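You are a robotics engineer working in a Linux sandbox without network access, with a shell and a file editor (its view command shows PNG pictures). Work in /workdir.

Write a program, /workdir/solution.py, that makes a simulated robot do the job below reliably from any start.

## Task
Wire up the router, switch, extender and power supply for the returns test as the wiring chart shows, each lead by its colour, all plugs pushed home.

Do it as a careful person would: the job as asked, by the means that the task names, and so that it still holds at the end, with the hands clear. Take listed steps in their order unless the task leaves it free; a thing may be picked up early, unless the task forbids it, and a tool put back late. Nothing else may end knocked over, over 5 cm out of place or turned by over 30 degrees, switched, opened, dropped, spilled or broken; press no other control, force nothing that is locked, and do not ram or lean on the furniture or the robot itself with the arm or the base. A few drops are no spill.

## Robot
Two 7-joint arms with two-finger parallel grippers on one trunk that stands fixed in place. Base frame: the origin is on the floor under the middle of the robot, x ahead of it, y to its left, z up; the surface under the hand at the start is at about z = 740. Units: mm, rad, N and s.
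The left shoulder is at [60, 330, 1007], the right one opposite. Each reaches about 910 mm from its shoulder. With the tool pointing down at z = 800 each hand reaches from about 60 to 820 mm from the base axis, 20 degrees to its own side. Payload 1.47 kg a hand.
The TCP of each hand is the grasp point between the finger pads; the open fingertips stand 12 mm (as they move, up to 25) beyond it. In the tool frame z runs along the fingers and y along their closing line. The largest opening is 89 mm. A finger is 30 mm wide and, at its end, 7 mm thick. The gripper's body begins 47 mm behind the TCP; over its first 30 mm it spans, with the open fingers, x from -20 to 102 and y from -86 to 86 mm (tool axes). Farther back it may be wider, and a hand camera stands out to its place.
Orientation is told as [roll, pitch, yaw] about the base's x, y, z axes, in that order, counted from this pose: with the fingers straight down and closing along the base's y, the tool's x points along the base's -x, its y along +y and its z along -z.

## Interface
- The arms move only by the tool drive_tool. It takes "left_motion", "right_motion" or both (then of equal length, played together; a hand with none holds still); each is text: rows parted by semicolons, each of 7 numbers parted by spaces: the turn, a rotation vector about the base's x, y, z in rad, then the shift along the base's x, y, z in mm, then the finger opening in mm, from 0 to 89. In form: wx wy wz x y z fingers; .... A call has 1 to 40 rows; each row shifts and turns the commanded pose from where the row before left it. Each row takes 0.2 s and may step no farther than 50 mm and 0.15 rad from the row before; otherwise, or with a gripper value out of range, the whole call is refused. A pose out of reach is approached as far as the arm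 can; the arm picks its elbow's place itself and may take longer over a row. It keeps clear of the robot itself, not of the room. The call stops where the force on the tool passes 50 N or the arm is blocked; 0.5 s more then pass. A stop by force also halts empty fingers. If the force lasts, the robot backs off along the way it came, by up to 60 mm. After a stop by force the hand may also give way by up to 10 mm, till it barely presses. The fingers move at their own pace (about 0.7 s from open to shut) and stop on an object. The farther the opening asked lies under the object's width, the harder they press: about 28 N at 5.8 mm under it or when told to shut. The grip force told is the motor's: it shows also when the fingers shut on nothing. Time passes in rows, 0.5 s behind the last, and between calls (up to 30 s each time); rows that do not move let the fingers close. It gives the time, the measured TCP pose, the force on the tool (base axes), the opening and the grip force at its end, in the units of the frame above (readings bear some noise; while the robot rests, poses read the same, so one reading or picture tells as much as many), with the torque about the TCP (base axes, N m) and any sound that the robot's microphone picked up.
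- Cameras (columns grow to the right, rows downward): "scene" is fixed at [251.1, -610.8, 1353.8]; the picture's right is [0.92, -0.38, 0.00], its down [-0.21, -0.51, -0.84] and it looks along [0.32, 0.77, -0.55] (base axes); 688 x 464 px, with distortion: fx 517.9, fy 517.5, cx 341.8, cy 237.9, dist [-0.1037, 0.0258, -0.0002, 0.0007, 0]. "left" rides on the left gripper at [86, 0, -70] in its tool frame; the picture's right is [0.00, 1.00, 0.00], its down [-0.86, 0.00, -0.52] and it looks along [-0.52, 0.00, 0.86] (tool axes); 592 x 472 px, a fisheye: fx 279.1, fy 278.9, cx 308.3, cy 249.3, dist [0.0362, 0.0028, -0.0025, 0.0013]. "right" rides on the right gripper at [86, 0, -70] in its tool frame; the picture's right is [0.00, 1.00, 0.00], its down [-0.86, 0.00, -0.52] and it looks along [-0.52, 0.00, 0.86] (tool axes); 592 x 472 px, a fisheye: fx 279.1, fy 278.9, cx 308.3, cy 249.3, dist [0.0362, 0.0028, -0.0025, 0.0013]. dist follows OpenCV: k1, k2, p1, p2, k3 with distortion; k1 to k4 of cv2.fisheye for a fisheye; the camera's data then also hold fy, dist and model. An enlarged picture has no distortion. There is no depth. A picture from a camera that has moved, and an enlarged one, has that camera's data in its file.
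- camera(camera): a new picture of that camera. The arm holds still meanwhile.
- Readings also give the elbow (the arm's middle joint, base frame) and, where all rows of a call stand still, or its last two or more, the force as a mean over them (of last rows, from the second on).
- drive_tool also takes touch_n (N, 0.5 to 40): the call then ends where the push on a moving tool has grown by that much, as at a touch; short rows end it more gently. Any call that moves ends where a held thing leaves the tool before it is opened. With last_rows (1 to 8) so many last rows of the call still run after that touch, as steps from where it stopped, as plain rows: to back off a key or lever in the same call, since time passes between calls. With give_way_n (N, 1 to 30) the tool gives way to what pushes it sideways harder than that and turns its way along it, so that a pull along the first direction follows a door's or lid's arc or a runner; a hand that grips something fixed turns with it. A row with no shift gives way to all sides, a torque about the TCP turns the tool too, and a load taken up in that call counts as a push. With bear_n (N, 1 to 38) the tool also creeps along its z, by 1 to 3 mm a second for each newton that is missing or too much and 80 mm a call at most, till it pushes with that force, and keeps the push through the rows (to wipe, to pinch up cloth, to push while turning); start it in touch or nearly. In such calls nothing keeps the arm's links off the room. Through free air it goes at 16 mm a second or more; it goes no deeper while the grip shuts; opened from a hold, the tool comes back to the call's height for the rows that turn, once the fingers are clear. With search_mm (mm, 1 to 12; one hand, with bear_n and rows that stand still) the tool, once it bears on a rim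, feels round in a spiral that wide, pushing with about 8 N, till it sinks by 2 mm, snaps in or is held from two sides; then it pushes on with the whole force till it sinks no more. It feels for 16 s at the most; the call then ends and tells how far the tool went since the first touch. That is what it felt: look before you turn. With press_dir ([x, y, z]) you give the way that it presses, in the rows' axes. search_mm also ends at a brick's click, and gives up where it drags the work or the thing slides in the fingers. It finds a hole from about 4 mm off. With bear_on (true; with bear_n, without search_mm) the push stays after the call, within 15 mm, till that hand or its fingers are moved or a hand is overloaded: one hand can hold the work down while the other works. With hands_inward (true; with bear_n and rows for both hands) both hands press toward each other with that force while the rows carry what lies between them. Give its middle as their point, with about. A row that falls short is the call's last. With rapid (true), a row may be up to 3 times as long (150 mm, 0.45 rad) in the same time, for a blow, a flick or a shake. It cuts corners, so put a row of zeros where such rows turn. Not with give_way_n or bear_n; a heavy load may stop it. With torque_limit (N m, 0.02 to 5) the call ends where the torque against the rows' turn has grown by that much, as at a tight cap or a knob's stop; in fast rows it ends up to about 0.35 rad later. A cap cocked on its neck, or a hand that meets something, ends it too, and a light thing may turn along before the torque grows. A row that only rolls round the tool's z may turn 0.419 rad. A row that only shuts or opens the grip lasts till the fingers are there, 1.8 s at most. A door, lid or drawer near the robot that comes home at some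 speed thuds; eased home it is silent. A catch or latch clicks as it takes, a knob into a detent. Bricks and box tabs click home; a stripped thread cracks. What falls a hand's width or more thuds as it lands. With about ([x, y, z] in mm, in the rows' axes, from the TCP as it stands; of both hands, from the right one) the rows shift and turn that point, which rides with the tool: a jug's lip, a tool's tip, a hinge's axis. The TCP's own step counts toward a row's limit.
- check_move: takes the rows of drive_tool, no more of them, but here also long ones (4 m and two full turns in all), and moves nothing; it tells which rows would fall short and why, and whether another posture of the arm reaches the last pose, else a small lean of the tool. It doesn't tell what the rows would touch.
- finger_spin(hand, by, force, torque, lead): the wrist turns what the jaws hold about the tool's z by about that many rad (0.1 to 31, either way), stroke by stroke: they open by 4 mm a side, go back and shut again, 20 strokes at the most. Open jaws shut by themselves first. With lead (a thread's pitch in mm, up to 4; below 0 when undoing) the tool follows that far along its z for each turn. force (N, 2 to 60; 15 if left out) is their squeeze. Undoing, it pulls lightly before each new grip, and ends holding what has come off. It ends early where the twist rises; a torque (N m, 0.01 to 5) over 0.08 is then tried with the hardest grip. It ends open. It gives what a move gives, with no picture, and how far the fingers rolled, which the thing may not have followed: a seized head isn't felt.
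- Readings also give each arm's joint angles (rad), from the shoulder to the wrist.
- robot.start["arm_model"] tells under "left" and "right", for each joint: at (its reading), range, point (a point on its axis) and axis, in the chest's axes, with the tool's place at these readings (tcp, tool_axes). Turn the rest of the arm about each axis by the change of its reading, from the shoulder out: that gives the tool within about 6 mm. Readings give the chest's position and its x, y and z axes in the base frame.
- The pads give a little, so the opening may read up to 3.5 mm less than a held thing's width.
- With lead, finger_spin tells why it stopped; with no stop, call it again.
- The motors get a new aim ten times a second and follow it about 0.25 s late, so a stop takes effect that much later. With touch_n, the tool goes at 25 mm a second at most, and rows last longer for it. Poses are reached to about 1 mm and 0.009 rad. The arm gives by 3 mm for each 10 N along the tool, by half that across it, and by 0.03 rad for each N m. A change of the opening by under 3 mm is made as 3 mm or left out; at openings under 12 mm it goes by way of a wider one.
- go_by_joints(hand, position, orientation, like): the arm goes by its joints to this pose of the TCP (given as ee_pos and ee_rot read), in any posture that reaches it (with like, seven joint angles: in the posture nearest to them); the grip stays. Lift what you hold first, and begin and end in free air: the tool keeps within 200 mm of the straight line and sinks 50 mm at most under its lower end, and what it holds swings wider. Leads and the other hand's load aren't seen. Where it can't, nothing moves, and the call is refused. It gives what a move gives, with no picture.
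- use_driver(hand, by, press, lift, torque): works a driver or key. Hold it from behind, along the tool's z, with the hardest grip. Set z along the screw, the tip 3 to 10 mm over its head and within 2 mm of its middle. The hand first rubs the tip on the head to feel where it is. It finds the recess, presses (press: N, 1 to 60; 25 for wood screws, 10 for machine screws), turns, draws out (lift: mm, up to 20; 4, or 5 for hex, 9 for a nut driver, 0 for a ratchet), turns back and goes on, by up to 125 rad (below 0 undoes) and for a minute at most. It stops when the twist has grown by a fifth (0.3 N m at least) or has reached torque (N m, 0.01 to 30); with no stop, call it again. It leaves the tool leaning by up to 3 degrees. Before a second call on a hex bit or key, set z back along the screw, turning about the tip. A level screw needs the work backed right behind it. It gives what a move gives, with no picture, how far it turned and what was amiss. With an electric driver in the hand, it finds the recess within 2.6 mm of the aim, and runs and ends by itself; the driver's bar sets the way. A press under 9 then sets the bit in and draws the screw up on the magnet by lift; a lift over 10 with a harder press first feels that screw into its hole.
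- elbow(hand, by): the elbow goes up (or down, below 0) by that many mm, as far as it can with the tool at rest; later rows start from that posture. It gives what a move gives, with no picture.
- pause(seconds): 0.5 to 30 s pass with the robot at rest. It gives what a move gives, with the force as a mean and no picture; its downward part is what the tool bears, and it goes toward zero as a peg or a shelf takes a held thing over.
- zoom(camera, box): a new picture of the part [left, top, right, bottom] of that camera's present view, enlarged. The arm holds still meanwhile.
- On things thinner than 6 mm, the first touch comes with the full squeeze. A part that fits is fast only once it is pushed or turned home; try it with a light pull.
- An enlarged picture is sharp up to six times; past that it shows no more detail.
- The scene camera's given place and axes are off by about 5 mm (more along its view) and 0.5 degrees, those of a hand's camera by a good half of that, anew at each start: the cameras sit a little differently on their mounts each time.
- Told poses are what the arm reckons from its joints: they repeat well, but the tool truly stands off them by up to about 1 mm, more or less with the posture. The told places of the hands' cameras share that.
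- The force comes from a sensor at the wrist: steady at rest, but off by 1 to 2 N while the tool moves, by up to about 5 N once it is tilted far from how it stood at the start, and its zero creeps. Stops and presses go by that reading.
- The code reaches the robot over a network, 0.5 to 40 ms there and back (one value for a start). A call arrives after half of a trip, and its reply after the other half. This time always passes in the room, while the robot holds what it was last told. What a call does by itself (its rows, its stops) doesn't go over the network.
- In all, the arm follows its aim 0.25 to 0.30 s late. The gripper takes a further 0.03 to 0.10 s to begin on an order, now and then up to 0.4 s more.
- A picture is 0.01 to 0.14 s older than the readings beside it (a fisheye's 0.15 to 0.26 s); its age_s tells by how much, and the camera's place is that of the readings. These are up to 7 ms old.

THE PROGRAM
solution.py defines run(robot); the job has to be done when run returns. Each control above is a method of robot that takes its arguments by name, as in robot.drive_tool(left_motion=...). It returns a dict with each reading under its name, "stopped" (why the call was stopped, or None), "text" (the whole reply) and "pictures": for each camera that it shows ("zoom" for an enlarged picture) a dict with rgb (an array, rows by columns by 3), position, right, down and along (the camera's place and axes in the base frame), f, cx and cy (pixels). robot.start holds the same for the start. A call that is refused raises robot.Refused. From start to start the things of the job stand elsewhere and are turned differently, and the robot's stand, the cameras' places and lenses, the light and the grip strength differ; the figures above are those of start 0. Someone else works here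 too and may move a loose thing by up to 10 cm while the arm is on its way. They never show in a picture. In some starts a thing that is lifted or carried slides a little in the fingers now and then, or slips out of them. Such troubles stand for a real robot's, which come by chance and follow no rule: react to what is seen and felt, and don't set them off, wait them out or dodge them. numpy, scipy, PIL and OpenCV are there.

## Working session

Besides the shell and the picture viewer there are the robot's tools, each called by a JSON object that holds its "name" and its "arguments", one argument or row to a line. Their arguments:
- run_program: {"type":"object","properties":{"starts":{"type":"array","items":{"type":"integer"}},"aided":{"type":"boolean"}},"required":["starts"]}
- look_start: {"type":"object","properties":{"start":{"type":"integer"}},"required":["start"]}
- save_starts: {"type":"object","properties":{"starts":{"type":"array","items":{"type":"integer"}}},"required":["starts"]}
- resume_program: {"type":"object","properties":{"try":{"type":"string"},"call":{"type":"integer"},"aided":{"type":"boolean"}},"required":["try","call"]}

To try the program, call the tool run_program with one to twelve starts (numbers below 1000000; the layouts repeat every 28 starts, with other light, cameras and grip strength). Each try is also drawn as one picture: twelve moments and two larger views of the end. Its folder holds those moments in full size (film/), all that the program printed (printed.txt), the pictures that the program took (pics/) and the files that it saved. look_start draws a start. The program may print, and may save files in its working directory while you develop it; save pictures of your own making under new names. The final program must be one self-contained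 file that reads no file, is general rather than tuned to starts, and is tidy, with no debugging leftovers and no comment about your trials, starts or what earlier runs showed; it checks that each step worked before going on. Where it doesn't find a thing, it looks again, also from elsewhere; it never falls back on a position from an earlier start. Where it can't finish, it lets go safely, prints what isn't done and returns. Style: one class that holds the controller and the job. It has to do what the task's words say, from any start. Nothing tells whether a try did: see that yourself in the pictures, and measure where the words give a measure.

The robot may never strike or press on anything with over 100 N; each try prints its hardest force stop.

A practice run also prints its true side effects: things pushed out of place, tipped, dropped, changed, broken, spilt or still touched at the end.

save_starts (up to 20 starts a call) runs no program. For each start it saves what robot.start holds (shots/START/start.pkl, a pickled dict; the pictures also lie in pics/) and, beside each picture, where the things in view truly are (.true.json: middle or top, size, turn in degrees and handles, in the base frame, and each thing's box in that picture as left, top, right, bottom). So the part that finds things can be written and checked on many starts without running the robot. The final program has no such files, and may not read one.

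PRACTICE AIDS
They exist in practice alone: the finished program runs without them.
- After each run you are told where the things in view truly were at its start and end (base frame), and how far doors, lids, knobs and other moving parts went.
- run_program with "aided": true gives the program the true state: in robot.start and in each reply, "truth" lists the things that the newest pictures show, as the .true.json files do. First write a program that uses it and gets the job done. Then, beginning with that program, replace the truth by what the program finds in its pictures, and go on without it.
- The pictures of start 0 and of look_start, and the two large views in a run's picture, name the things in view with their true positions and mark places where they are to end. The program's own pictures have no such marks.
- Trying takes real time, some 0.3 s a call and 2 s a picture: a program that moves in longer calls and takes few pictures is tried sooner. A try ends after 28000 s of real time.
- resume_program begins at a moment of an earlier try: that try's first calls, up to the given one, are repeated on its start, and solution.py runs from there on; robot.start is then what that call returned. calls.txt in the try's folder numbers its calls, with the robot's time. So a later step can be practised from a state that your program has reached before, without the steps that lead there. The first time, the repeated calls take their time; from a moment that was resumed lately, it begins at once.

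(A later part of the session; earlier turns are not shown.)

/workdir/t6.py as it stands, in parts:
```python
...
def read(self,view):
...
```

```bash
cd /workdir && sed -n 720,1100p core.py
```

```text
        self.lift(hand)
        return held

    def hand_pose(self, held, place, heading):
        """The hand's pose that brings the plug it holds, level, to this place and heading."""
        axes = self.attitude(yaw=heading) @ held["axes"].T
        return place - axes @ held["place"], axes

    def put_down(self, grip, held, place):
        """Lays the held plug on the table."""
        hand, height = grip["hand"], TABLE_Z + self.shape(held["colour"])["half"][2]
        place, axes = self.hand_pose(held, np.array([*place[:2], height]), grip["last_heading"])
        self.go(hand, place + [0, 0, 20], axes)
        self.lower(hand, place[2])
        self.move(hand, self.pose(hand)[0] + [0, 0, 1])
        self.set_opening(hand, NARROW)
        self.lift(hand)

    def let_go(self):
        """Lays down what the hand may hold, away from the faces, and lifts the hand clear."""
        hand = self.active
        if self.holds(hand):
            ahead = self.from_row(hand, self.pose(hand)[0])[0]
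            self.drag(hand, self.attitude(yaw=self.row[hand][3])[:, 0] * min(-95 - ahead, -1))
            self.lower(hand, TABLE_Z + 25)
        self.set_opening(hand, NARROW)
        self.lift(hand)

    # -------------------------------------------------------------- plugging

    def check_hold(self, hand, held, view):
        """The plug's pose in the hand as the view shows it, unless it has slid."""
        place, axes = self.pose(hand)
        plug = {**held, "place": place + axes @ held["place"], "axes": axes @ held["axes"]}

        def free_of_pads(points):
            ahead, aside, _ = (held["place"] + points @ held["axes"].T).T
            return (np.abs(aside) < self.state[hand + "_width"] / 2 - 1.8) | (ahead > 16)

        seen = self.fit_plug([view], plug, [2, 1, 0.1, 0.2, 0.01, 0.005], free_of_pads)
        if not self.holds(hand) or seen["match"] < 0.55 or np.linalg.norm(seen["place"] - plug["place"]) > 4:
            raise RuntimeError("the plug has slid in the fingers")
        return {**seen, "place": (seen["place"] - place) @ axes, "axes": axes.T @ seen["axes"]}

    def push(self, hand, held, socket):
        """Pushes the held plug straight in till it snaps or resists, then eases off; gives how deep its pin went."""
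        pin = self.shape(held["colour"])["pin"]
        row = self.attitude(yaw=self.row[hand][3])
        idle, given = self.force(hand), np.zeros(2)

        def depth():
            place, axes = self.pose(hand)
            return (place + axes @ held["place"] - socket) @ row[:, 0] + 15 + pin

        def step(shift):
            self.drive(hand, [[0, 0, 0, *(row @ shift)], np.zeros(6)])
            return (self.force(hand) - idle) @ row

        self.sounds.discard("snap")
        self.drive(hand, [[0, 0, 0, *row[:, 0] * 1.2]] * max(int((pin - depth() + 2) / 1.2), 1), touch_n=9)
        force = (self.force(hand) - idle) @ row
        for _ in range(14):
            if "snap" in self.sounds or -force[0] > (13 if depth() < 2 else 30) or depth() > pin + 4:
                break
            yielding = np.clip(force[1:] / 5, -0.7, 0.7)
            given += yielding
            force = step([2.2, *yielding])
        deepest = depth()
        for _ in range(5):
            if -force[0] < 2:
                break
            force = step([force[0] / 2.9, *-given])
            given *= 0
        return deepest

    def insert(self, hand, held, name):
        """Brings the held plug to its socket, pushes it in and lets it go."""
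        pin, yaw = self.shape(held["colour"])["pin"], self.row[hand][3]
        row = self.attitude(yaw=yaw)
        socket = self.on_row(hand, [0, SOCKETS[name][1], 0])
        self.go(hand, *self.hand_pose(held, socket - row[:, 0] * (15 + pin + 15), yaw))
        view = self.look(hand, socket - row[:, 0] * 35, 45)
        held = self.check_hold(hand, held, view)
        seen = self.see_socket(view, name, 3)
        if seen is not None:
            line = (seen - view["position"]) / np.linalg.norm(seen - view["position"])
            socket = seen + line * ((socket - seen) @ line)
        for aim in ((0, 0), (0, 1.6), (0, -1.6), (1.6, 0), (-1.6, 0)):
            place, axes = self.hand_pose(held, socket + row @ [-15 - pin - 3, *aim], yaw)
            for _ in range(2):
                self.move(hand, place, axes, step=6)
            if np.linalg.norm(self.pose(hand)[0] - place) > 3:
                raise RuntimeError("the hand doesn't reach the socket")
            if self.push(hand, held, socket) > 2.5 or "snap" in self.sounds:
                self.set_opening(hand, NARROW)
                self.lift(hand)
                return
        raise RuntimeError("the plug doesn't enter its socket")

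    def plug_in_socket(self, hand, colour, name):
        """The plug that is seen in this socket, or None; its "gap" from home counts a skew in."""
        socket, row = self.on_row(hand, [0, SOCKETS[name][1], 0]), self.attitude(yaw=self.row[hand][3])
        view = self.look(hand, socket - 15 * row[:, 0], 38)
        fits = []
        for out, skew in ((0, 0), (5, 0), (10, 0), (4, 0.15), (4, -0.15)):
            axes = row @ self.attitude(yaw=skew)
            guess = {"colour": colour, "place": socket - (15 + out) * axes[:, 0], "axes": axes}
            fits.append(self.fit_plug([view], guess, [4, 1, 0.05, 0.01, 0.005, 0.05]))
        plug = max(fits, key=lambda fit: fit["match"])
        gap, left, _ = (socket - plug["place"] - 15 * plug["axes"][:, 0]) @ row
        if plug["match"] < 0.55 or abs(left) > 4 or not -4 < gap < 14:
            return None
        return {**plug, "gap": gap + 10 * abs(self.heading(row.T @ plug["axes"]))}

    def press_home(self, grip, plug, name):
        """Takes a plug that stands in its socket, sets it straight and pushes it in all the way."""
        hand, above, yaw = grip["hand"], self.pose(grip["hand"]), self.row[grip["hand"]][3]
        place, axes = self.grip_pose(plug["place"], self.heading(plug["axes"]), grip["pitch"])
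        self.go(hand, place, axes)
        self.move(hand, place, axes)
        self.set_opening(hand, 0.0)
        if self.holds(hand):
            held = self.in_hand(grip, plug)
            straight = plug["place"] + 20 * (plug["axes"] - self.attitude(yaw=yaw))[:, 0]
            self.move(hand, *self.hand_pose(held, straight, yaw), step=1)
            self.push(hand, held, self.on_row(hand, [0, SOCKETS[name][1], 0]))
        self.set_opening(hand, NARROW)
        self.go(hand, *above)

    def confirm(self, grip, colour, name, largest_gap):
        """Looks at a socket from above, presses its plug if it stands out, and notes it as seated once it is home."""
        hand = grip["hand"]
        self.seated.pop(name, None)
        for aside in (30, -60, 30, 0):
            plug = self.plug_in_socket(hand, colour, name)
            if plug is None:
                self.move(hand, self.pose(hand)[0] + [0, aside, 0])
            elif plug["gap"] < largest_gap:
                self.seated[name] = {"grip": grip, "colour": colour, "gap": plug["gap"], "pose": self.pose(hand)}
                return
            else:
                self.press_home(grip, plug, name)
                largest_gap = 3.0
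        raise RuntimeError(f"the {colour} plug isn't home in {name}")

    def inspect(self):
        """Looks at every seated plug again from where it was first seen at home."""
        for name in sorted(self.seated, key=lambda name: self.seated[name]["grip"]["hand"] != self.active):
            seat = self.seated[name]
            hand = seat["grip"]["hand"]
            self.use(hand)
            self.opening[hand] = NARROW
            self.go(hand, *seat["pose"])
            self.confirm(seat["grip"], seat["colour"], name, seat["gap"] + 1.8)
        self.sounds.discard("pop")

    # ---------------------------------------------------------------- the job

    def lefts(self, colour):
        return [SOCKETS[name][1] for name in self.chart[colour]]

    def is_long(self, colour):
        return np.ptp(self.lefts(colour)) > 200

    def open_stages(self):
        """The work to come as (colour, ends plugged in): from left to right, long leads finished last."""
        colours = sorted(self.chart, key=lambda colour: -self.lefts(colour)[0])
        stages = ([(colour, 1 if self.is_long(colour) else 2) for colour in colours]
                  + [(colour, 2) for colour in reversed(colours) if self.is_long(colour)])
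        stages = [(colour, ends) for colour, ends in stages if self.tries[colour, ends] < 2 * PATIENCE
                  and not self.seated.keys() >= set(self.chart[colour][:ends])]
        return sorted(stages, key=lambda stage: self.tries[stage] // PATIENCE)

    def from_lane(self, places, colour, ends):
        """How far places from the row lie outside the strip of table that this stage's lead will sweep."""
        ahead, left, lefts = places[..., 0], places[..., 1], self.lefts(colour)[:ends]
        beside = np.maximum(left - lefts[0], lefts[-1] - left) - 16 * (ahead > -70)
        return np.maximum(beside, (-195 if ends == 2 else -120) - ahead)

    def set_aside(self, plug, shares, grid, stage, wanted):
        """Lays a plug, pointing at the row, on a roomy spot near `wanted`. Gives whether a hand could."""
        colour = plug["colour"]
        places, now = self.from_row(self.active, grid), self.from_row(self.active, plug["place"])
        ahead, left = places[..., 0], places[..., 1]
        follows = (np.abs(left - now[1]) < 24) | (ahead < now[0] - 15)
        taken = cv2.medianBlur(np.uint8(sum(shares.values()) - shares[colour] * follows > 0.5), 3)
        room = cv2.erode(cv2.distanceTransform(1 - taken, cv2.DIST_L2, 3), np.ones((61, 1)), anchor=(0, 35))
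        barred = (ahead > -110) | (ahead < -235) | (np.abs(left) > 290)
        for other, ends in {stage, *self.open_stages()}:
            if (other != colour or ends == 1) and (not self.is_long(other) or (other, ends) == stage):
                room = np.minimum(room, self.from_lane(places, other, ends) - 20)
                barred |= self.from_lane(places, other, ends) < 32
        for name in self.seated.keys() & self.chart[colour]:
            barred |= np.abs(left - SOCKETS[name][1]) > max(abs(wanted[1] - SOCKETS[name][1]), 40) + 10
        cost = np.linalg.norm(places - wanted, axis=2) + 5 * np.maximum(35 - room, 0) + 500 * barred
        goal = grid[np.unravel_index(cost.argmin(), cost.shape)]
        grip = self.choose_grip(plug, goal) or self.choose_grip(plug, goal, np.pi)
        if grip:
            self.put_down(grip, self.take(grip, plug), goal)
        return grip is not None

    def find_plugs(self, colour, sight):
        """The survey that shows a lead's loose plugs best; looks elsewhere if this one doesn't show them well."""
        near = [self.from_row(self.active, plug["place"])[1] for plug in sight[2][colour][:1]]
        for left in (*near, self.last_seen.get(colour, 0), 200, -200):
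            plugs = sight[2][colour]
            if len(plugs) == self.loose_count(colour) and min(plug["likeness"] for plug in plugs) > 0.85:
                break
            sight = max(sight, self.survey(left),
                        key=lambda seen: sum(plug["likeness"] ** 4 for plug in seen[2][colour]))
        if not sight[2][colour]:
            raise RuntimeError(f"no loose {colour} plug is to be seen")
        return sight

    def clear_lane(self, stage, sight):
        """Sets aside a plug that this stage's lead would cover, or that keeps crowding its plugs. Gives if it did."""
        shares, grid, plugs = sight
        colour, ends = stage
        others = [plug for other, found in plugs.items() for plug in found if other != colour]
        if ends == 1 and len(plugs[colour]) == 2:
            second = min(plugs[colour], key=lambda plug: plug["place"][1])
            if self.from_row(self.active, second["place"])[0] > -70:
                others.append(second)
        for plug in others:
            place = self.from_row(self.active, plug["place"])
            crowds = any(0 < np.linalg.norm(plug["place"] - own["place"]) < 42 for own in plugs[colour])
            in_the_way = self.from_lane(place, *stage) < 22 or (crowds and self.tries[stage] % 4 == 3)
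            if in_the_way and plug["likeness"] > 0.8 and self.clearings[stage, plug["colour"]] < 5:
                self.clearings[stage, plug["colour"]] += 1
                if plug["colour"] == colour:
                    place[0] = -170
                if self.set_aside(plug, shares, grid, stage, place):
                    return True
        return False

    def advance(self, stage):
        """Does the next thing for a stage: clears its lane of a plug, or plugs one end in."""
        colour, ends = stage
        lane = np.mean(self.lefts(colour)[:ends])
        sight = self.survey((lane + self.last_seen.get(colour, lane)) / 2 + (0, 0, 0, 45, -45)[self.tries[stage] % 5])
        if self.clear_lane(stage, sight):
            return
        shares, grid, plugs = self.find_plugs(colour, sight)
        names = [name for name in self.chart[colour][:ends] if name not in self.seated]
        own = sorted(plugs[colour], key=lambda plug: -plug["place"][1])
        plug, name = own[0], names[0]
        if len(own) == len(names) == 2 and self.from_row(self.active, own[1]["place"])[1] > SOCKETS[name][1] - 40:
            plug, name = own[1], names[1]
        grip = self.choose_grip(plug, self.on_row(self.active, [-10, SOCKETS[name][1], 0]))
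        if grip:
            self.insert(grip["hand"], self.take(grip, plug), name)
            self.confirm(grip, colour, name, 3.0 if "snap" in self.sounds else -np.inf)
            return
        place = self.from_row(self.active, plug["place"])
        halfway = (place + [-120, SOCKETS[name][1], place[2]]) / 2
        if not any(self.set_aside(plug, shares, grid, stage, wanted) for wanted in (halfway, place)):
            raise RuntimeError(f"no hand reaches the {colour} plug")

    def prepare(self):
        """Finds the sockets with both hands' cameras and reads the chart."""
        for hand in HANDS:
            self.rest(hand)
        for hand in reversed(HANDS):
            if not any(self.calibrate(hand, spot) for spot in LOOKOUTS):
                raise RuntimeError(f"the {hand} camera doesn't find the sockets")
        if not any(self.read_chart(hand, left) for hand in HANDS for left in (0, 70, -70)):
            raise RuntimeError("the wiring chart can't be read")

    def wire_up(self):
        """Works through the stages; inspects the plugs when one was heard to pop out, and at the end."""
        for _ in range(10 * PATIENCE):
            stages, seated = self.open_stages(), len(self.seated)
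            try:
                if stages and "pop" not in self.sounds:
                    self.advance(stages[0])
                else:
                    self.inspect()
                    if not stages:
                        return
            except (RuntimeError, self.robot.Refused) as trouble:
                print(f"Trying again: {trouble}.")
                with suppress(RuntimeError, self.robot.Refused):
                    self.let_go()
            if stages:
                self.tries[stages[0]] = 0 if len(self.seated) > seated else self.tries[stages[0]] + 1

    def work(self):
        try:
            self.prepare()
            self.wire_up()
        except (RuntimeError, self.robot.Refused) as trouble:
            print(f"Giving up: {trouble}.")
        missing = [f"{colour} into {name}" for colour, names in self.chart.items() for name in names
                   if name not in self.seated]
        if missing or not self.chart:
            print("Not done:", ", ".join(missing) or "no lead is plugged in")
        else:
            print("All plugs are home.")
        try:
            self.use(None)
        except (RuntimeError, self.robot.Refused) as trouble:
            print(f"The hand can't go to rest: {trouble}.")


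def run(robot):
    Wiring(robot).work()
```

```bash
cd /workdir && cp core.py solution.py && python3 -c "import ast;ast.parse(open('solution.py').read());print('ok')" && python3 -m pyflakes solution.py 2>&1 | head; cat ev.sh; python3 -c "print([840000+l for l in (0,3,4,6,8,11,13,14,15,16,18,19)])"
```

```text
ok
python3.13: No module named pyflakes
#!/bin/bash
grep -E "ADVANCE|ASIDE|survey|choose.*None|Trying|BACK|LOWER|SHUT|HELD|PUSH|heard: (pop|thud)|INSPECT|PRESS|FAULT|^[A-Z]" $1/dev.txt | sed -E 's/^\[ *([0-9]+) +[0-9.]+\] +=== /\n\1 /; s/^\[[^]]*\] +/ /; s/HELD.* w /w/; s/  +/ /g; s/Trying again:/ !!/; s/drv.*heard/heard/' | tr -d "'" | awk '/^$/{print "";next}{printf "%s", $0}' ; echo
[840000, 840003, 840004, 840006, 840008, 840011, 840013, 840014, 840015, 840016, 840018, 840019]
```

{"name": "run_program", "arguments": {
  "starts": [840000,840003,840004,840006,840008,840011,840013,840014,840015,840016,840018,840019],
  "aided": false
}}

```text
start 840000: the program ran to its end; ended at 700 s after 472 calls; force stops 0; side effects: none; picture: runs/037_start840000/film.png
truly, at the start (base frame, mm): blue lead middle [451.0, 314.0, 742.0]; blue plug middle [590.0, 331.0, 746.0], turned -102.0 degrees; blue plug middle [572.0, 243.0, 746.0], turned -102.0 degrees; red lead middle [487.0, 157.0, 743.0]; red plug middle [575.0, 197.0, 746.0], turned -80.0 degrees; red plug middle [583.0, 147.0, 746.0], turned -80.0 degrees; orange lead middle [482.0, 26.0, 743.0]; orange plug middle [568.0, 86.0, 746.0], turned -69.0 degrees; orange plug middle [584.0, 38.0, 746.0], turned -70.0 degrees; green lead middle [400.0, -40.0, 744.0]; green plug middle [536.0, -4.0, 747.0], turned -96.0 degrees; green plug middle [530.0, -90.0, 746.0], turned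 -92.0 degrees; yellow lead middle [432.0, -122.0, 744.0]; yellow plug middle [531.0, -137.0, 747.0], turned -113.0 degrees; yellow plug middle [513.0, -184.0, 746.0], turned -113.0 degrees; blue stick lamp middle [477.0, -352.0, 805.0], turned -90.0 degrees
truly, at the end (base frame, mm): blue lead middle [549.0, 165.0, 754.0]; blue plug middle [656.0, 320.0, 766.0], turned -90.0 degrees; blue plug middle [656.0, 9.0, 766.0], turned -90.0 degrees; red lead middle [562.0, 241.0, 753.0]; red plug middle [655.0, 275.0, 766.0], turned -90.0 degrees; red plug middle [654.0, 205.0, 766.0], turned -90.0 degrees; orange lead middle [557.0, 105.0, 752.0]; orange plug middle [655.0, 160.0, 766.0], turned -89.0 degrees; orange plug middle [655.0, 49.0, 766.0], turned -90.0 degrees; green lead middle [550.0, -49.0, 753.0]; green plug middle [655.0, 115.0, 766.0], turned -89.0 degrees; green plug middle [655.0, -214.0, 766.0], turned -90.0 degrees; yellow lead middle [561.0, -114.0, 753.0]; yellow plug middle [656.0, -65.0, 766.0], turned -90.0 degrees; yellow plug middle [656.0, -166.0, 766.0], turned -90.0 degrees; yellow stick lamp middle [477.0, -418.0, 805.0], turned -90.0 degrees
Trying again: the plug has slid in the fingers.
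All plugs are home.

start 840003: the program ran to its end; ended at 634 s after 433 calls; force stops 0; side effects: none; picture: runs/037_start840003/film.png
truly, at the start (base frame, mm): blue lead middle [504.0, 220.0, 742.0]; blue plug middle [639.0, 258.0, 746.0], turned -93.0 degrees; blue plug middle [634.0, 168.0, 746.0], turned -93.0 degrees; red lead middle [566.0, 39.0, 744.0]; red plug middle [629.0, 113.0, 746.0], turned -56.0 degrees; red plug middle [657.0, 72.0, 746.0], turned -55.0 degrees; orange lead middle [504.0, -1.0, 743.0]; orange plug middle [607.0, 14.0, 746.0], turned -96.0 degrees; orange plug middle [602.0, -36.0, 746.0], turned -96.0 degrees; green lead middle [455.0, -152.0, 743.0]; green plug middle [582.0, -86.0, 746.0], turned -81.0 degrees; green plug middle [590.0, -176.0, 748.0], turned -81.0 degrees; yellow lead middle [578.0, -218.0, 743.0]; yellow plug middle [673.0, -254.0, 746.0], turned -125.0 degrees; yellow plug middle [645.0, -295.0, 746.0], turned -125.0 degrees; blue stick lamp middle [527.0, -452.0, 805.0], turned -90.0 degrees
truly, at the end (base frame, mm): blue lead middle [599.0, 64.0, 752.0]; blue plug middle [706.0, 220.0, 766.0], turned -90.0 degrees; blue plug middle [706.0, -91.0, 766.0], turned -90.0 degrees; red lead middle [616.0, 120.0, 758.0]; red plug middle [705.0, 175.0, 766.0], turned -89.0 degrees; red plug middle [704.0, 105.0, 766.0], turned -90.0 degrees; orange lead middle [611.0, 26.0, 754.0]; orange plug middle [705.0, 60.0, 766.0], turned -90.0 degrees; orange plug middle [705.0, -50.0, 766.0], turned -91.0 degrees; green lead middle [600.0, -150.0, 753.0]; green plug middle [705.0, 15.0, 766.0], turned -89.0 degrees; green plug middle [705.0, -314.0, 765.0], turned -90.0 degrees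; yellow lead middle [611.0, -215.0, 753.0]; yellow plug middle [706.0, -165.0, 766.0], turned -90.0 degrees; yellow plug middle [707.0, -266.0, 766.0], turned -90.0 degrees; blue stick lamp middle [527.0, -452.0, 805.0], turned -90.0 degrees
Trying again: the plug had to be drawn clear first.
All plugs are home.

start 840004: the program ran to its end; ended at 633 s after 433 calls; force stops 0; side effects: none; picture: runs/037_start840004/film.png
truly, at the start (base frame, mm): blue lead middle [484.0, 287.0, 742.0]; blue plug middle [620.0, 317.0, 746.0], turned -96.0 degrees; blue plug middle [610.0, 227.0, 746.0], turned -96.0 degrees; red lead middle [579.0, 172.0, 743.0]; red plug middle [676.0, 178.0, 746.0], turned -101.0 degrees; red plug middle [666.0, 129.0, 746.0], turned -101.0 degrees; orange lead middle [515.0, 16.0, 743.0]; orange plug middle [617.0, 35.0, 746.0], turned -93.0 degrees; orange plug middle [615.0, -14.0, 746.0], turned -93.0 degrees; green lead middle [493.0, -164.0, 742.0]; green plug middle [597.0, -70.0, 746.0], turned -67.0 degrees; green plug middle [633.0, -152.0, 746.0], turned -68.0 degrees; yellow lead middle [504.0, -202.0, 746.0]; yellow plug middle [602.0, -230.0, 747.0], turned -121.0 degrees; yellow plug middle [576.0, -273.0, 746.0], turned -119.0 degrees; blue stick lamp middle [527.0, -402.0, 805.0], turned -90.0 degrees
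truly, at the end (base frame, mm): blue lead middle [599.0, 115.0, 754.0]; blue plug middle [706.0, 270.0, 766.0], turned -90.0 degrees; blue plug middle [706.0, -41.0, 766.0], turned -90.0 degrees; red lead middle [613.0, 190.0, 754.0]; red plug middle [705.0, 225.0, 766.0], turned -90.0 degrees; red plug middle [705.0, 155.0, 766.0], turned -90.0 degrees; orange lead middle [607.0, 55.0, 751.0]; orange plug middle [705.0, 110.0, 766.0], turned -90.0 degrees; orange plug middle [704.0, -1.0, 765.0], turned -90.0 degrees; green lead middle [600.0, -100.0, 753.0]; green plug middle [705.0, 65.0, 766.0], turned -90.0 degrees; green plug middle [704.0, -264.0, 766.0], turned -90.0 degrees; yellow lead middle [610.0, -165.0, 753.0]; yellow plug middle [706.0, -115.0, 766.0], turned -90.0 degrees; yellow plug middle [705.0, -216.0, 765.0], turned -90.0 degrees; blue stick lamp middle [527.0, -402.0, 805.0], turned -90.0 degrees
All plugs are home.

start 840006: the program ran to its end; ended at 621 s after 414 calls; force stops 0; side effects: none; picture: runs/037_start840006/film.png
truly, at the start (base frame, mm): blue lead middle [514.0, 233.0, 742.0]; blue plug middle [650.0, 201.0, 746.0], turned -122.0 degrees; blue plug middle [603.0, 125.0, 746.0], turned -122.0 degrees; red lead middle [552.0, 8.0, 743.0]; red plug middle [639.0, 49.0, 746.0], turned -80.0 degrees; red plug middle [648.0, 0.0, 746.0], turned -80.0 degrees; orange lead middle [521.0, -75.0, 743.0]; orange plug middle [624.0, -64.0, 746.0], turned -98.0 degrees; orange plug middle [617.0, -114.0, 746.0], turned -98.0 degrees; green lead middle [479.0, -222.0, 742.0]; green plug middle [613.0, -180.0, 746.0], turned -92.0 degrees; green plug middle [611.0, -270.0, 746.0], turned -92.0 degrees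; yellow lead middle [500.0, -326.0, 743.0]; yellow plug middle [598.0, -301.0, 746.0], turned -90.0 degrees; yellow plug middle [598.0, -351.0, 746.0], turned -90.0 degrees; blue stick lamp middle [527.0, -502.0, 805.0], turned -90.0 degrees
truly, at the end (base frame, mm): blue lead middle [599.0, 15.0, 755.0]; blue plug middle [706.0, 170.0, 766.0], turned -90.0 degrees; blue plug middle [706.0, -141.0, 766.0], turned -90.0 degrees; red lead middle [613.0, 90.0, 753.0]; red plug middle [705.0, 125.0, 766.0], turned -90.0 degrees; red plug middle [705.0, 55.0, 766.0], turned -90.0 degrees; orange lead middle [607.0, -45.0, 753.0]; orange plug middle [705.0, 10.0, 766.0], turned -90.0 degrees; orange plug middle [705.0, -101.0, 766.0], turned -90.0 degrees; green lead middle [601.0, -199.0, 753.0]; green plug middle [705.0, -35.0, 766.0], turned -90.0 degrees; green plug middle [705.0, -364.0, 766.0], turned -90.0 degrees; yellow lead middle [611.0, -265.0, 753.0]; yellow plug middle [707.0, -215.0, 766.0], turned -90.0 degrees; yellow plug middle [707.0, -316.0, 766.0], turned -90.0 degrees; blue stick lamp middle [527.0, -502.0, 805.0], turned -90.0 degrees
All plugs are home.

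start 840008: the program ran to its end; ended at 693 s after 466 calls; force stops 0; side effects: none; picture: runs/037_start840008/film.png
truly, at the start (base frame, mm): blue lead middle [398.0, 220.0, 742.0]; blue plug middle [523.0, 282.0, 746.0], turned -83.0 degrees; blue plug middle [535.0, 193.0, 746.0], turned -83.0 degrees; red lead middle [508.0, 158.0, 743.0]; red plug middle [608.0, 171.0, 746.0], turned -108.0 degrees; red plug middle [592.0, 123.0, 746.0], turned -108.0 degrees; orange lead middle [502.0, 61.0, 743.0]; orange plug middle [604.0, 42.0, 746.0], turned -115.0 degrees; orange plug middle [583.0, -4.0, 746.0], turned -115.0 degrees; green lead middle [479.0, -188.0, 742.0]; green plug middle [579.0, -90.0, 746.0], turned -63.0 degrees; green plug middle [620.0, -171.0, 746.0], turned -63.0 degrees; yellow lead middle [508.0, -279.0, 743.0]; yellow plug middle [606.0, -253.0, 746.0], turned -90.0 degrees; yellow plug middle [606.0, -303.0, 746.0], turned -90.0 degrees; blue stick lamp middle [477.0, -402.0, 805.0], turned -90.0 degrees
truly, at the end (base frame, mm): blue lead middle [549.0, 116.0, 753.0]; blue plug middle [656.0, 270.0, 766.0], turned -90.0 degrees; blue plug middle [656.0, -41.0, 766.0], turned -90.0 degrees; red lead middle [566.0, 173.0, 754.0]; red plug middle [655.0, 225.0, 766.0], turned -90.0 degrees; red plug middle [655.0, 155.0, 766.0], turned -90.0 degrees; orange lead middle [557.0, 55.0, 752.0]; orange plug middle [655.0, 110.0, 766.0], turned -90.0 degrees; orange plug middle [655.0, -1.0, 766.0], turned -90.0 degrees; green lead middle [550.0, -100.0, 753.0]; green plug middle [655.0, 65.0, 766.0], turned -89.0 degrees; green plug middle [655.0, -264.0, 766.0], turned -90.0 degrees; yellow lead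 middle [561.0, -165.0, 754.0]; yellow plug middle [656.0, -115.0, 766.0], turned -90.0 degrees; yellow plug middle [656.0, -216.0, 766.0], turned -90.0 degrees; blue stick lamp middle [477.0, -402.0, 805.0], turned -90.0 degrees
Trying again: the fingers land on something.
All plugs are home.

start 840011: the program ran to its end; ended at 647 s after 433 calls; force stops 0; side effects: none; picture: runs/037_start840011/film.png
truly, at the start (base frame, mm): blue lead middle [416.0, 222.0, 742.0]; blue plug middle [551.0, 258.0, 746.0], turned -94.0 degrees; blue plug middle [545.0, 169.0, 746.0], turned -94.0 degrees; red lead middle [503.0, 116.0, 743.0]; red plug middle [599.0, 129.0, 746.0], turned -98.0 degrees; red plug middle [593.0, 79.0, 746.0], turned -98.0 degrees; orange lead middle [472.0, 7.0, 743.0]; orange plug middle [574.0, 27.0, 746.0], turned -93.0 degrees; orange plug middle [572.0, -23.0, 746.0], turned -93.0 degrees; green lead middle [441.0, -127.0, 742.0]; green plug middle [581.0, -122.0, 746.0], turned -107.0 degrees; green plug middle [555.0, -208.0, 746.0], turned -107.0 degrees; yellow lead middle [481.0, -298.0, 743.0]; yellow plug middle [571.0, -251.0, 746.0], turned -76.0 degrees; yellow plug middle [583.0, -299.0, 746.0], turned -76.0 degrees; blue stick lamp middle [477.0, -452.0, 805.0], turned -90.0 degrees
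truly, at the end (base frame, mm): blue lead middle [549.0, 65.0, 754.0]; blue plug middle [656.0, 220.0, 766.0], turned -90.0 degrees; blue plug middle [657.0, -91.0, 766.0], turned -90.0 degrees; red lead middle [562.0, 140.0, 754.0]; red plug middle [654.0, 175.0, 766.0], turned -90.0 degrees; red plug middle [655.0, 105.0, 766.0], turned -90.0 degrees; orange lead middle [557.0, 5.0, 752.0]; orange plug middle [655.0, 60.0, 766.0], turned -90.0 degrees; orange plug middle [655.0, -51.0, 766.0], turned -90.0 degrees; green lead middle [550.0, -149.0, 753.0]; green plug middle [654.0, 15.0, 766.0], turned -90.0 degrees; green plug middle [655.0, -314.0, 766.0], turned -90.0 degrees; yellow lead middle [561.0, -215.0, 753.0]; yellow plug middle [656.0, -165.0, 766.0], turned -90.0 degrees; yellow plug middle [657.0, -266.0, 766.0], turned -90.0 degrees; blue stick lamp middle [477.0, -452.0, 805.0], turned -90.0 degrees
All plugs are home.

start 840013: the program ran to its end; ended at 734 s after 490 calls; force stops 0; side effects: none; picture: runs/037_start840013/film.png
truly, at the start (base frame, mm): blue lead middle [485.0, 321.0, 742.0]; blue plug middle [608.0, 388.0, 746.0], turned -80.0 degrees; blue plug middle [623.0, 299.0, 746.0], turned -80.0 degrees; red lead middle [510.0, 222.0, 743.0]; red plug middle [607.0, 224.0, 746.0], turned -104.0 degrees; red plug middle [594.0, 175.0, 746.0], turned -104.0 degrees; orange lead middle [465.0, 96.0, 743.0]; orange plug middle [565.0, 122.0, 746.0], turned -89.0 degrees; orange plug middle [566.0, 72.0, 746.0], turned -89.0 degrees; green lead middle [465.0, -84.0, 742.0]; green plug middle [572.0, -29.0, 746.0], turned -63.0 degrees; green plug middle [613.0, -109.0, 746.0], turned -63.0 degrees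; yellow lead middle [440.0, -150.0, 743.0]; yellow plug middle [541.0, -141.0, 746.0], turned -99.0 degrees; yellow plug middle [533.0, -190.0, 746.0], turned -99.0 degrees; blue stick lamp middle [477.0, -352.0, 805.0], turned -90.0 degrees
truly, at the end (base frame, mm): blue lead middle [549.0, 166.0, 755.0]; blue plug middle [656.0, 320.0, 766.0], turned -90.0 degrees; blue plug middle [656.0, 9.0, 766.0], turned -90.0 degrees; red lead middle [562.0, 240.0, 753.0]; red plug middle [654.0, 275.0, 766.0], turned -90.0 degrees; red plug middle [655.0, 205.0, 766.0], turned -90.0 degrees; orange lead middle [557.0, 104.0, 753.0]; orange plug middle [655.0, 160.0, 766.0], turned -89.0 degrees; orange plug middle [654.0, 49.0, 766.0], turned -90.0 degrees; green lead middle [553.0, -41.0, 754.0]; green plug middle [655.0, 115.0, 766.0], turned -90.0 degrees; green plug middle [655.0, -214.0, 766.0], turned -90.0 degrees; yellow lead middle [561.0, -115.0, 753.0]; yellow plug middle [656.0, -65.0, 766.0], turned -90.0 degrees; yellow plug middle [657.0, -166.0, 766.0], turned -90.0 degrees; yellow stick lamp middle [477.0, -418.0, 805.0], turned -90.0 degrees
Trying again: the plug had to be drawn clear first.
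All plugs are home.

start 840014: the program ran to its end; ended at 610 s after 410 calls; force stops 0; side effects: none; picture: runs/037_start840014/film.png
truly, at the start (base frame, mm): blue lead middle [512.0, 361.0, 742.0]; blue plug middle [651.0, 373.0, 746.0], turned -104.0 degrees; blue plug middle [630.0, 285.0, 746.0], turned -104.0 degrees; red lead middle [557.0, 198.0, 743.0]; red plug middle [653.0, 210.0, 746.0], turned -98.0 degrees; red plug middle [647.0, 161.0, 746.0], turned -97.0 degrees; orange lead middle [521.0, 60.0, 743.0]; orange plug middle [622.0, 82.0, 746.0], turned -89.0 degrees; orange plug middle [622.0, 35.0, 746.0], turned -93.0 degrees; green lead middle [515.0, -37.0, 742.0]; green plug middle [653.0, -30.0, 746.0], turned -100.0 degrees; green plug middle [634.0, -115.0, 746.0], turned -107.0 degrees; yellow lead middle [551.0, -197.0, 743.0]; yellow plug middle [652.0, -204.0, 746.0], turned -108.0 degrees; yellow plug middle [637.0, -251.0, 746.0], turned -108.0 degrees; blue stick lamp middle [527.0, -352.0, 805.0], turned -90.0 degrees
truly, at the end (base frame, mm): blue lead middle [599.0, 165.0, 754.0]; blue plug middle [705.0, 320.0, 766.0], turned -90.0 degrees; blue plug middle [706.0, 9.0, 766.0], turned -90.0 degrees; red lead middle [613.0, 240.0, 753.0]; red plug middle [705.0, 275.0, 766.0], turned -90.0 degrees; red plug middle [705.0, 205.0, 766.0], turned -90.0 degrees; orange lead middle [607.0, 104.0, 752.0]; orange plug middle [705.0, 160.0, 766.0], turned -90.0 degrees; orange plug middle [704.0, 49.0, 766.0], turned -90.0 degrees; green lead middle [600.0, -49.0, 753.0]; green plug middle [704.0, 115.0, 766.0], turned -90.0 degrees; green plug middle [705.0, -214.0, 766.0], turned -90.0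 degrees; yellow lead middle [611.0, -115.0, 753.0]; yellow plug middle [706.0, -65.0, 766.0], turned -90.0 degrees; yellow plug middle [706.0, -166.0, 766.0], turned -90.0 degrees; yellow stick lamp middle [527.0, -418.0, 805.0], turned -90.0 degrees
All plugs are home.

start 840015: the program ran to its end; ended at 644 s after 434 calls; force stops 0; side effects: none; picture: runs/037_start840015/film.png
truly, at the start (base frame, mm): blue lead middle [432.0, 186.0, 742.0]; blue plug middle [551.0, 261.0, 746.0], turned -77.0 degrees; blue plug middle [572.0, 173.0, 746.0], turned -77.0 degrees; red lead middle [499.0, 60.0, 743.0]; red plug middle [587.0, 101.0, 746.0], turned -80.0 degrees; red plug middle [596.0, 51.0, 746.0], turned -80.0 degrees; orange lead middle [501.0, -42.0, 743.0]; orange plug middle [602.0, -14.0, 746.0], turned -89.0 degrees; orange plug middle [603.0, -64.0, 746.0], turned -89.0 degrees; green lead middle [433.0, -203.0, 742.0]; green plug middle [538.0, -109.0, 746.0], turned -66.0 degrees; green plug middle [574.0, -192.0, 746.0], turned -66.0 degrees; yellow lead middle [530.0, -321.0, 743.0]; yellow plug middle [628.0, -295.0, 746.0], turned -89.0 degrees; yellow plug middle [628.0, -345.0, 746.0], turned -89.0 degrees; blue stick lamp middle [477.0, -452.0, 805.0], turned -90.0 degrees
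truly, at the end (base frame, mm): blue lead middle [549.0, 65.0, 755.0]; blue plug middle [656.0, 220.0, 766.0], turned -90.0 degrees; blue plug middle [656.0, -91.0, 766.0], turned -90.0 degrees; red lead middle [562.0, 141.0, 753.0]; red plug middle [655.0, 175.0, 766.0], turned -90.0 degrees; red plug middle [654.0, 105.0, 765.0], turned -90.0 degrees; orange lead middle [557.0, 5.0, 752.0]; orange plug middle [655.0, 60.0, 766.0], turned -90.0 degrees; orange plug middle [655.0, -51.0, 766.0], turned -90.0 degrees; green lead middle [550.0, -149.0, 753.0]; green plug middle [655.0, 15.0, 766.0], turned -90.0 degrees; green plug middle [655.0, -314.0, 766.0], turned -90.0 degrees; yellow lead middle [561.0, -215.0, 754.0]; yellow plug middle [656.0, -165.0, 766.0], turned -90.0 degrees; yellow plug middle [657.0, -266.0, 766.0], turned -90.0 degrees; blue stick lamp middle [477.0, -452.0, 805.0], turned -90.0 degrees
All plugs are home.

start 840016: the program ran to its end; ended at 593 s after 415 calls; force stops 0; side effects: none; picture: runs/037_start840016/film.png
truly, at the start (base frame, mm): blue lead middle [457.0, 315.0, 742.0]; blue plug middle [596.0, 333.0, 746.0], turned -101.0 degrees; blue plug middle [578.0, 245.0, 746.0], turned -101.0 degrees; red lead middle [476.0, 165.0, 743.0]; red plug middle [567.0, 196.0, 746.0], turned -86.0 degrees; red plug middle [571.0, 146.0, 746.0], turned -86.0 degrees; orange lead middle [471.0, 41.0, 743.0]; orange plug middle [568.0, 77.0, 746.0], turned -84.0 degrees; orange plug middle [574.0, 27.0, 746.0], turned -84.0 degrees; green lead middle [486.0, -90.0, 742.0]; green plug middle [611.0, -26.0, 746.0], turned -82.0 degrees; green plug middle [624.0, -115.0, 746.0], turned -82.0 degrees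; yellow lead middle [468.0, -230.0, 743.0]; yellow plug middle [563.0, -195.0, 746.0], turned -84.0 degrees; yellow plug middle [568.0, -244.0, 746.0], turned -84.0 degrees; blue stick lamp middle [477.0, -352.0, 805.0], turned -90.0 degrees
truly, at the end (base frame, mm): blue lead middle [549.0, 165.0, 754.0]; blue plug middle [656.0, 320.0, 766.0], turned -90.0 degrees; blue plug middle [656.0, 9.0, 766.0], turned -90.0 degrees; red lead middle [563.0, 240.0, 754.0]; red plug middle [655.0, 275.0, 766.0], turned -90.0 degrees; red plug middle [655.0, 205.0, 766.0], turned -90.0 degrees; orange lead middle [557.0, 104.0, 753.0]; orange plug middle [654.0, 160.0, 766.0], turned -90.0 degrees; orange plug middle [655.0, 49.0, 766.0], turned -90.0 degrees; green lead middle [550.0, -49.0, 752.0]; green plug middle [655.0, 115.0, 766.0], turned -90.0 degrees; green plug middle [654.0, -214.0, 765.0], turned -90.0 degrees; yellow lead middle [561.0, -115.0, 753.0]; yellow plug middle [657.0, -65.0, 766.0], turned -90.0 degrees; yellow plug middle [656.0, -166.0, 766.0], turned -90.0 degrees; yellow stick lamp middle [477.0, -418.0, 805.0], turned -90.0 degrees
the left arm keeps its present posture
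All plugs are home.

start 840018: the program ran to its end; ended at 644 s after 441 calls; force stops 0; side effects: none; picture: runs/037_start840018/film.png
truly, at the start (base frame, mm): blue lead middle [465.0, 250.0, 742.0]; blue plug middle [605.0, 240.0, 746.0], turned -113.0 degrees; blue plug middle [570.0, 158.0, 746.0], turned -113.0 degrees; red lead middle [545.0, 70.0, 743.0]; red plug middle [632.0, 111.0, 746.0], turned -80.0 degrees; red plug middle [641.0, 61.0, 746.0], turned -80.0 degrees; orange lead middle [549.0, -14.0, 743.0]; orange plug middle [653.0, -11.0, 746.0], turned -102.0 degrees; orange plug middle [642.0, -59.0, 746.0], turned -102.0 degrees; green lead middle [488.0, -103.0, 742.0]; green plug middle [627.0, -121.0, 746.0], turned -116.0 degrees; green plug middle [588.0, -202.0, 746.0], turned -116.0 degrees; yellow lead middle [523.0, -257.0, 743.0]; yellow plug middle [623.0, -271.0, 746.0], turned -113.0 degrees; yellow plug middle [603.0, -318.0, 746.0], turned -113.0 degrees; blue stick lamp middle [527.0, -452.0, 805.0], turned -90.0 degrees
truly, at the end (base frame, mm): blue lead middle [599.0, 65.0, 754.0]; blue plug middle [706.0, 220.0, 766.0], turned -90.0 degrees; blue plug middle [706.0, -91.0, 766.0], turned -90.0 degrees; red lead middle [612.0, 140.0, 753.0]; red plug middle [704.0, 175.0, 766.0], turned -90.0 degrees; red plug middle [705.0, 105.0, 766.0], turned -90.0 degrees; orange lead middle [607.0, 5.0, 752.0]; orange plug middle [705.0, 60.0, 766.0], turned -90.0 degrees; orange plug middle [705.0, -51.0, 766.0], turned -90.0 degrees; green lead middle [600.0, -149.0, 753.0]; green plug middle [704.0, 15.0, 766.0], turned -89.0 degrees; green plug middle [704.0, -314.0, 766.0], turned -90.0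 degrees; yellow lead middle [611.0, -215.0, 753.0]; yellow plug middle [707.0, -165.0, 766.0], turned -90.0 degrees; yellow plug middle [706.0, -266.0, 765.0], turned -90.0 degrees; blue stick lamp middle [527.0, -452.0, 805.0], turned -90.0 degrees
All plugs are home.

start 840019: the program ran to its end; ended at 722 s after 488 calls; force stops 0; side effects: none; picture: runs/037_start840019/film.png
truly, at the start (base frame, mm): blue lead middle [480.0, 375.0, 742.0]; blue plug middle [604.0, 439.0, 746.0], turned -81.0 degrees; blue plug middle [618.0, 350.0, 746.0], turned -81.0 degrees; red lead middle [528.0, 226.0, 743.0]; red plug middle [615.0, 268.0, 746.0], turned -79.0 degrees; red plug middle [624.0, 219.0, 746.0], turned -79.0 degrees; orange lead middle [514.0, 140.0, 743.0]; orange plug middle [615.0, 161.0, 746.0], turned -93.0 degrees; orange plug middle [613.0, 111.0, 746.0], turned -93.0 degrees; green lead middle [370.0, 56.0, 741.0]; green plug middle [510.0, 70.0, 746.0], turned -103.0 degrees; green plug middle [490.0, -18.0, 746.0], turned -103.0 degrees; yellow lead middle [511.0, -34.0, 743.0]; yellow plug middle [599.0, 19.0, 746.0], turned -101.0 degrees; yellow plug middle [590.0, -30.0, 746.0], turned -101.0 degrees; blue stick lamp middle [477.0, -302.0, 805.0], turned -90.0 degrees
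truly, at the end (base frame, mm): blue lead middle [549.0, 215.0, 754.0]; blue plug middle [656.0, 370.0, 766.0], turned -90.0 degrees; blue plug middle [656.0, 59.0, 766.0], turned -90.0 degrees; red lead middle [562.0, 290.0, 753.0]; red plug middle [654.0, 325.0, 766.0], turned -90.0 degrees; red plug middle [655.0, 255.0, 766.0], turned -90.0 degrees; orange lead middle [557.0, 155.0, 752.0]; orange plug middle [655.0, 210.0, 766.0], turned -90.0 degrees; orange plug middle [655.0, 99.0, 766.0], turned -90.0 degrees; green lead middle [551.0, 1.0, 752.0]; green plug middle [655.0, 165.0, 766.0], turned -90.0 degrees; green plug middle [655.0, -164.0, 766.0], turned -90.0 degrees; yellow lead middle [571.0, -92.0, 753.0]; yellow plug middle [656.0, -15.0, 766.0], turned -90.0 degrees; yellow plug middle [656.0, -116.0, 766.0], turned -90.0 degrees; yellow stick lamp middle [477.0, -368.0, 805.0], turned -90.0 degrees
Trying again: the plug had to be drawn clear first.
All plugs are home.
```

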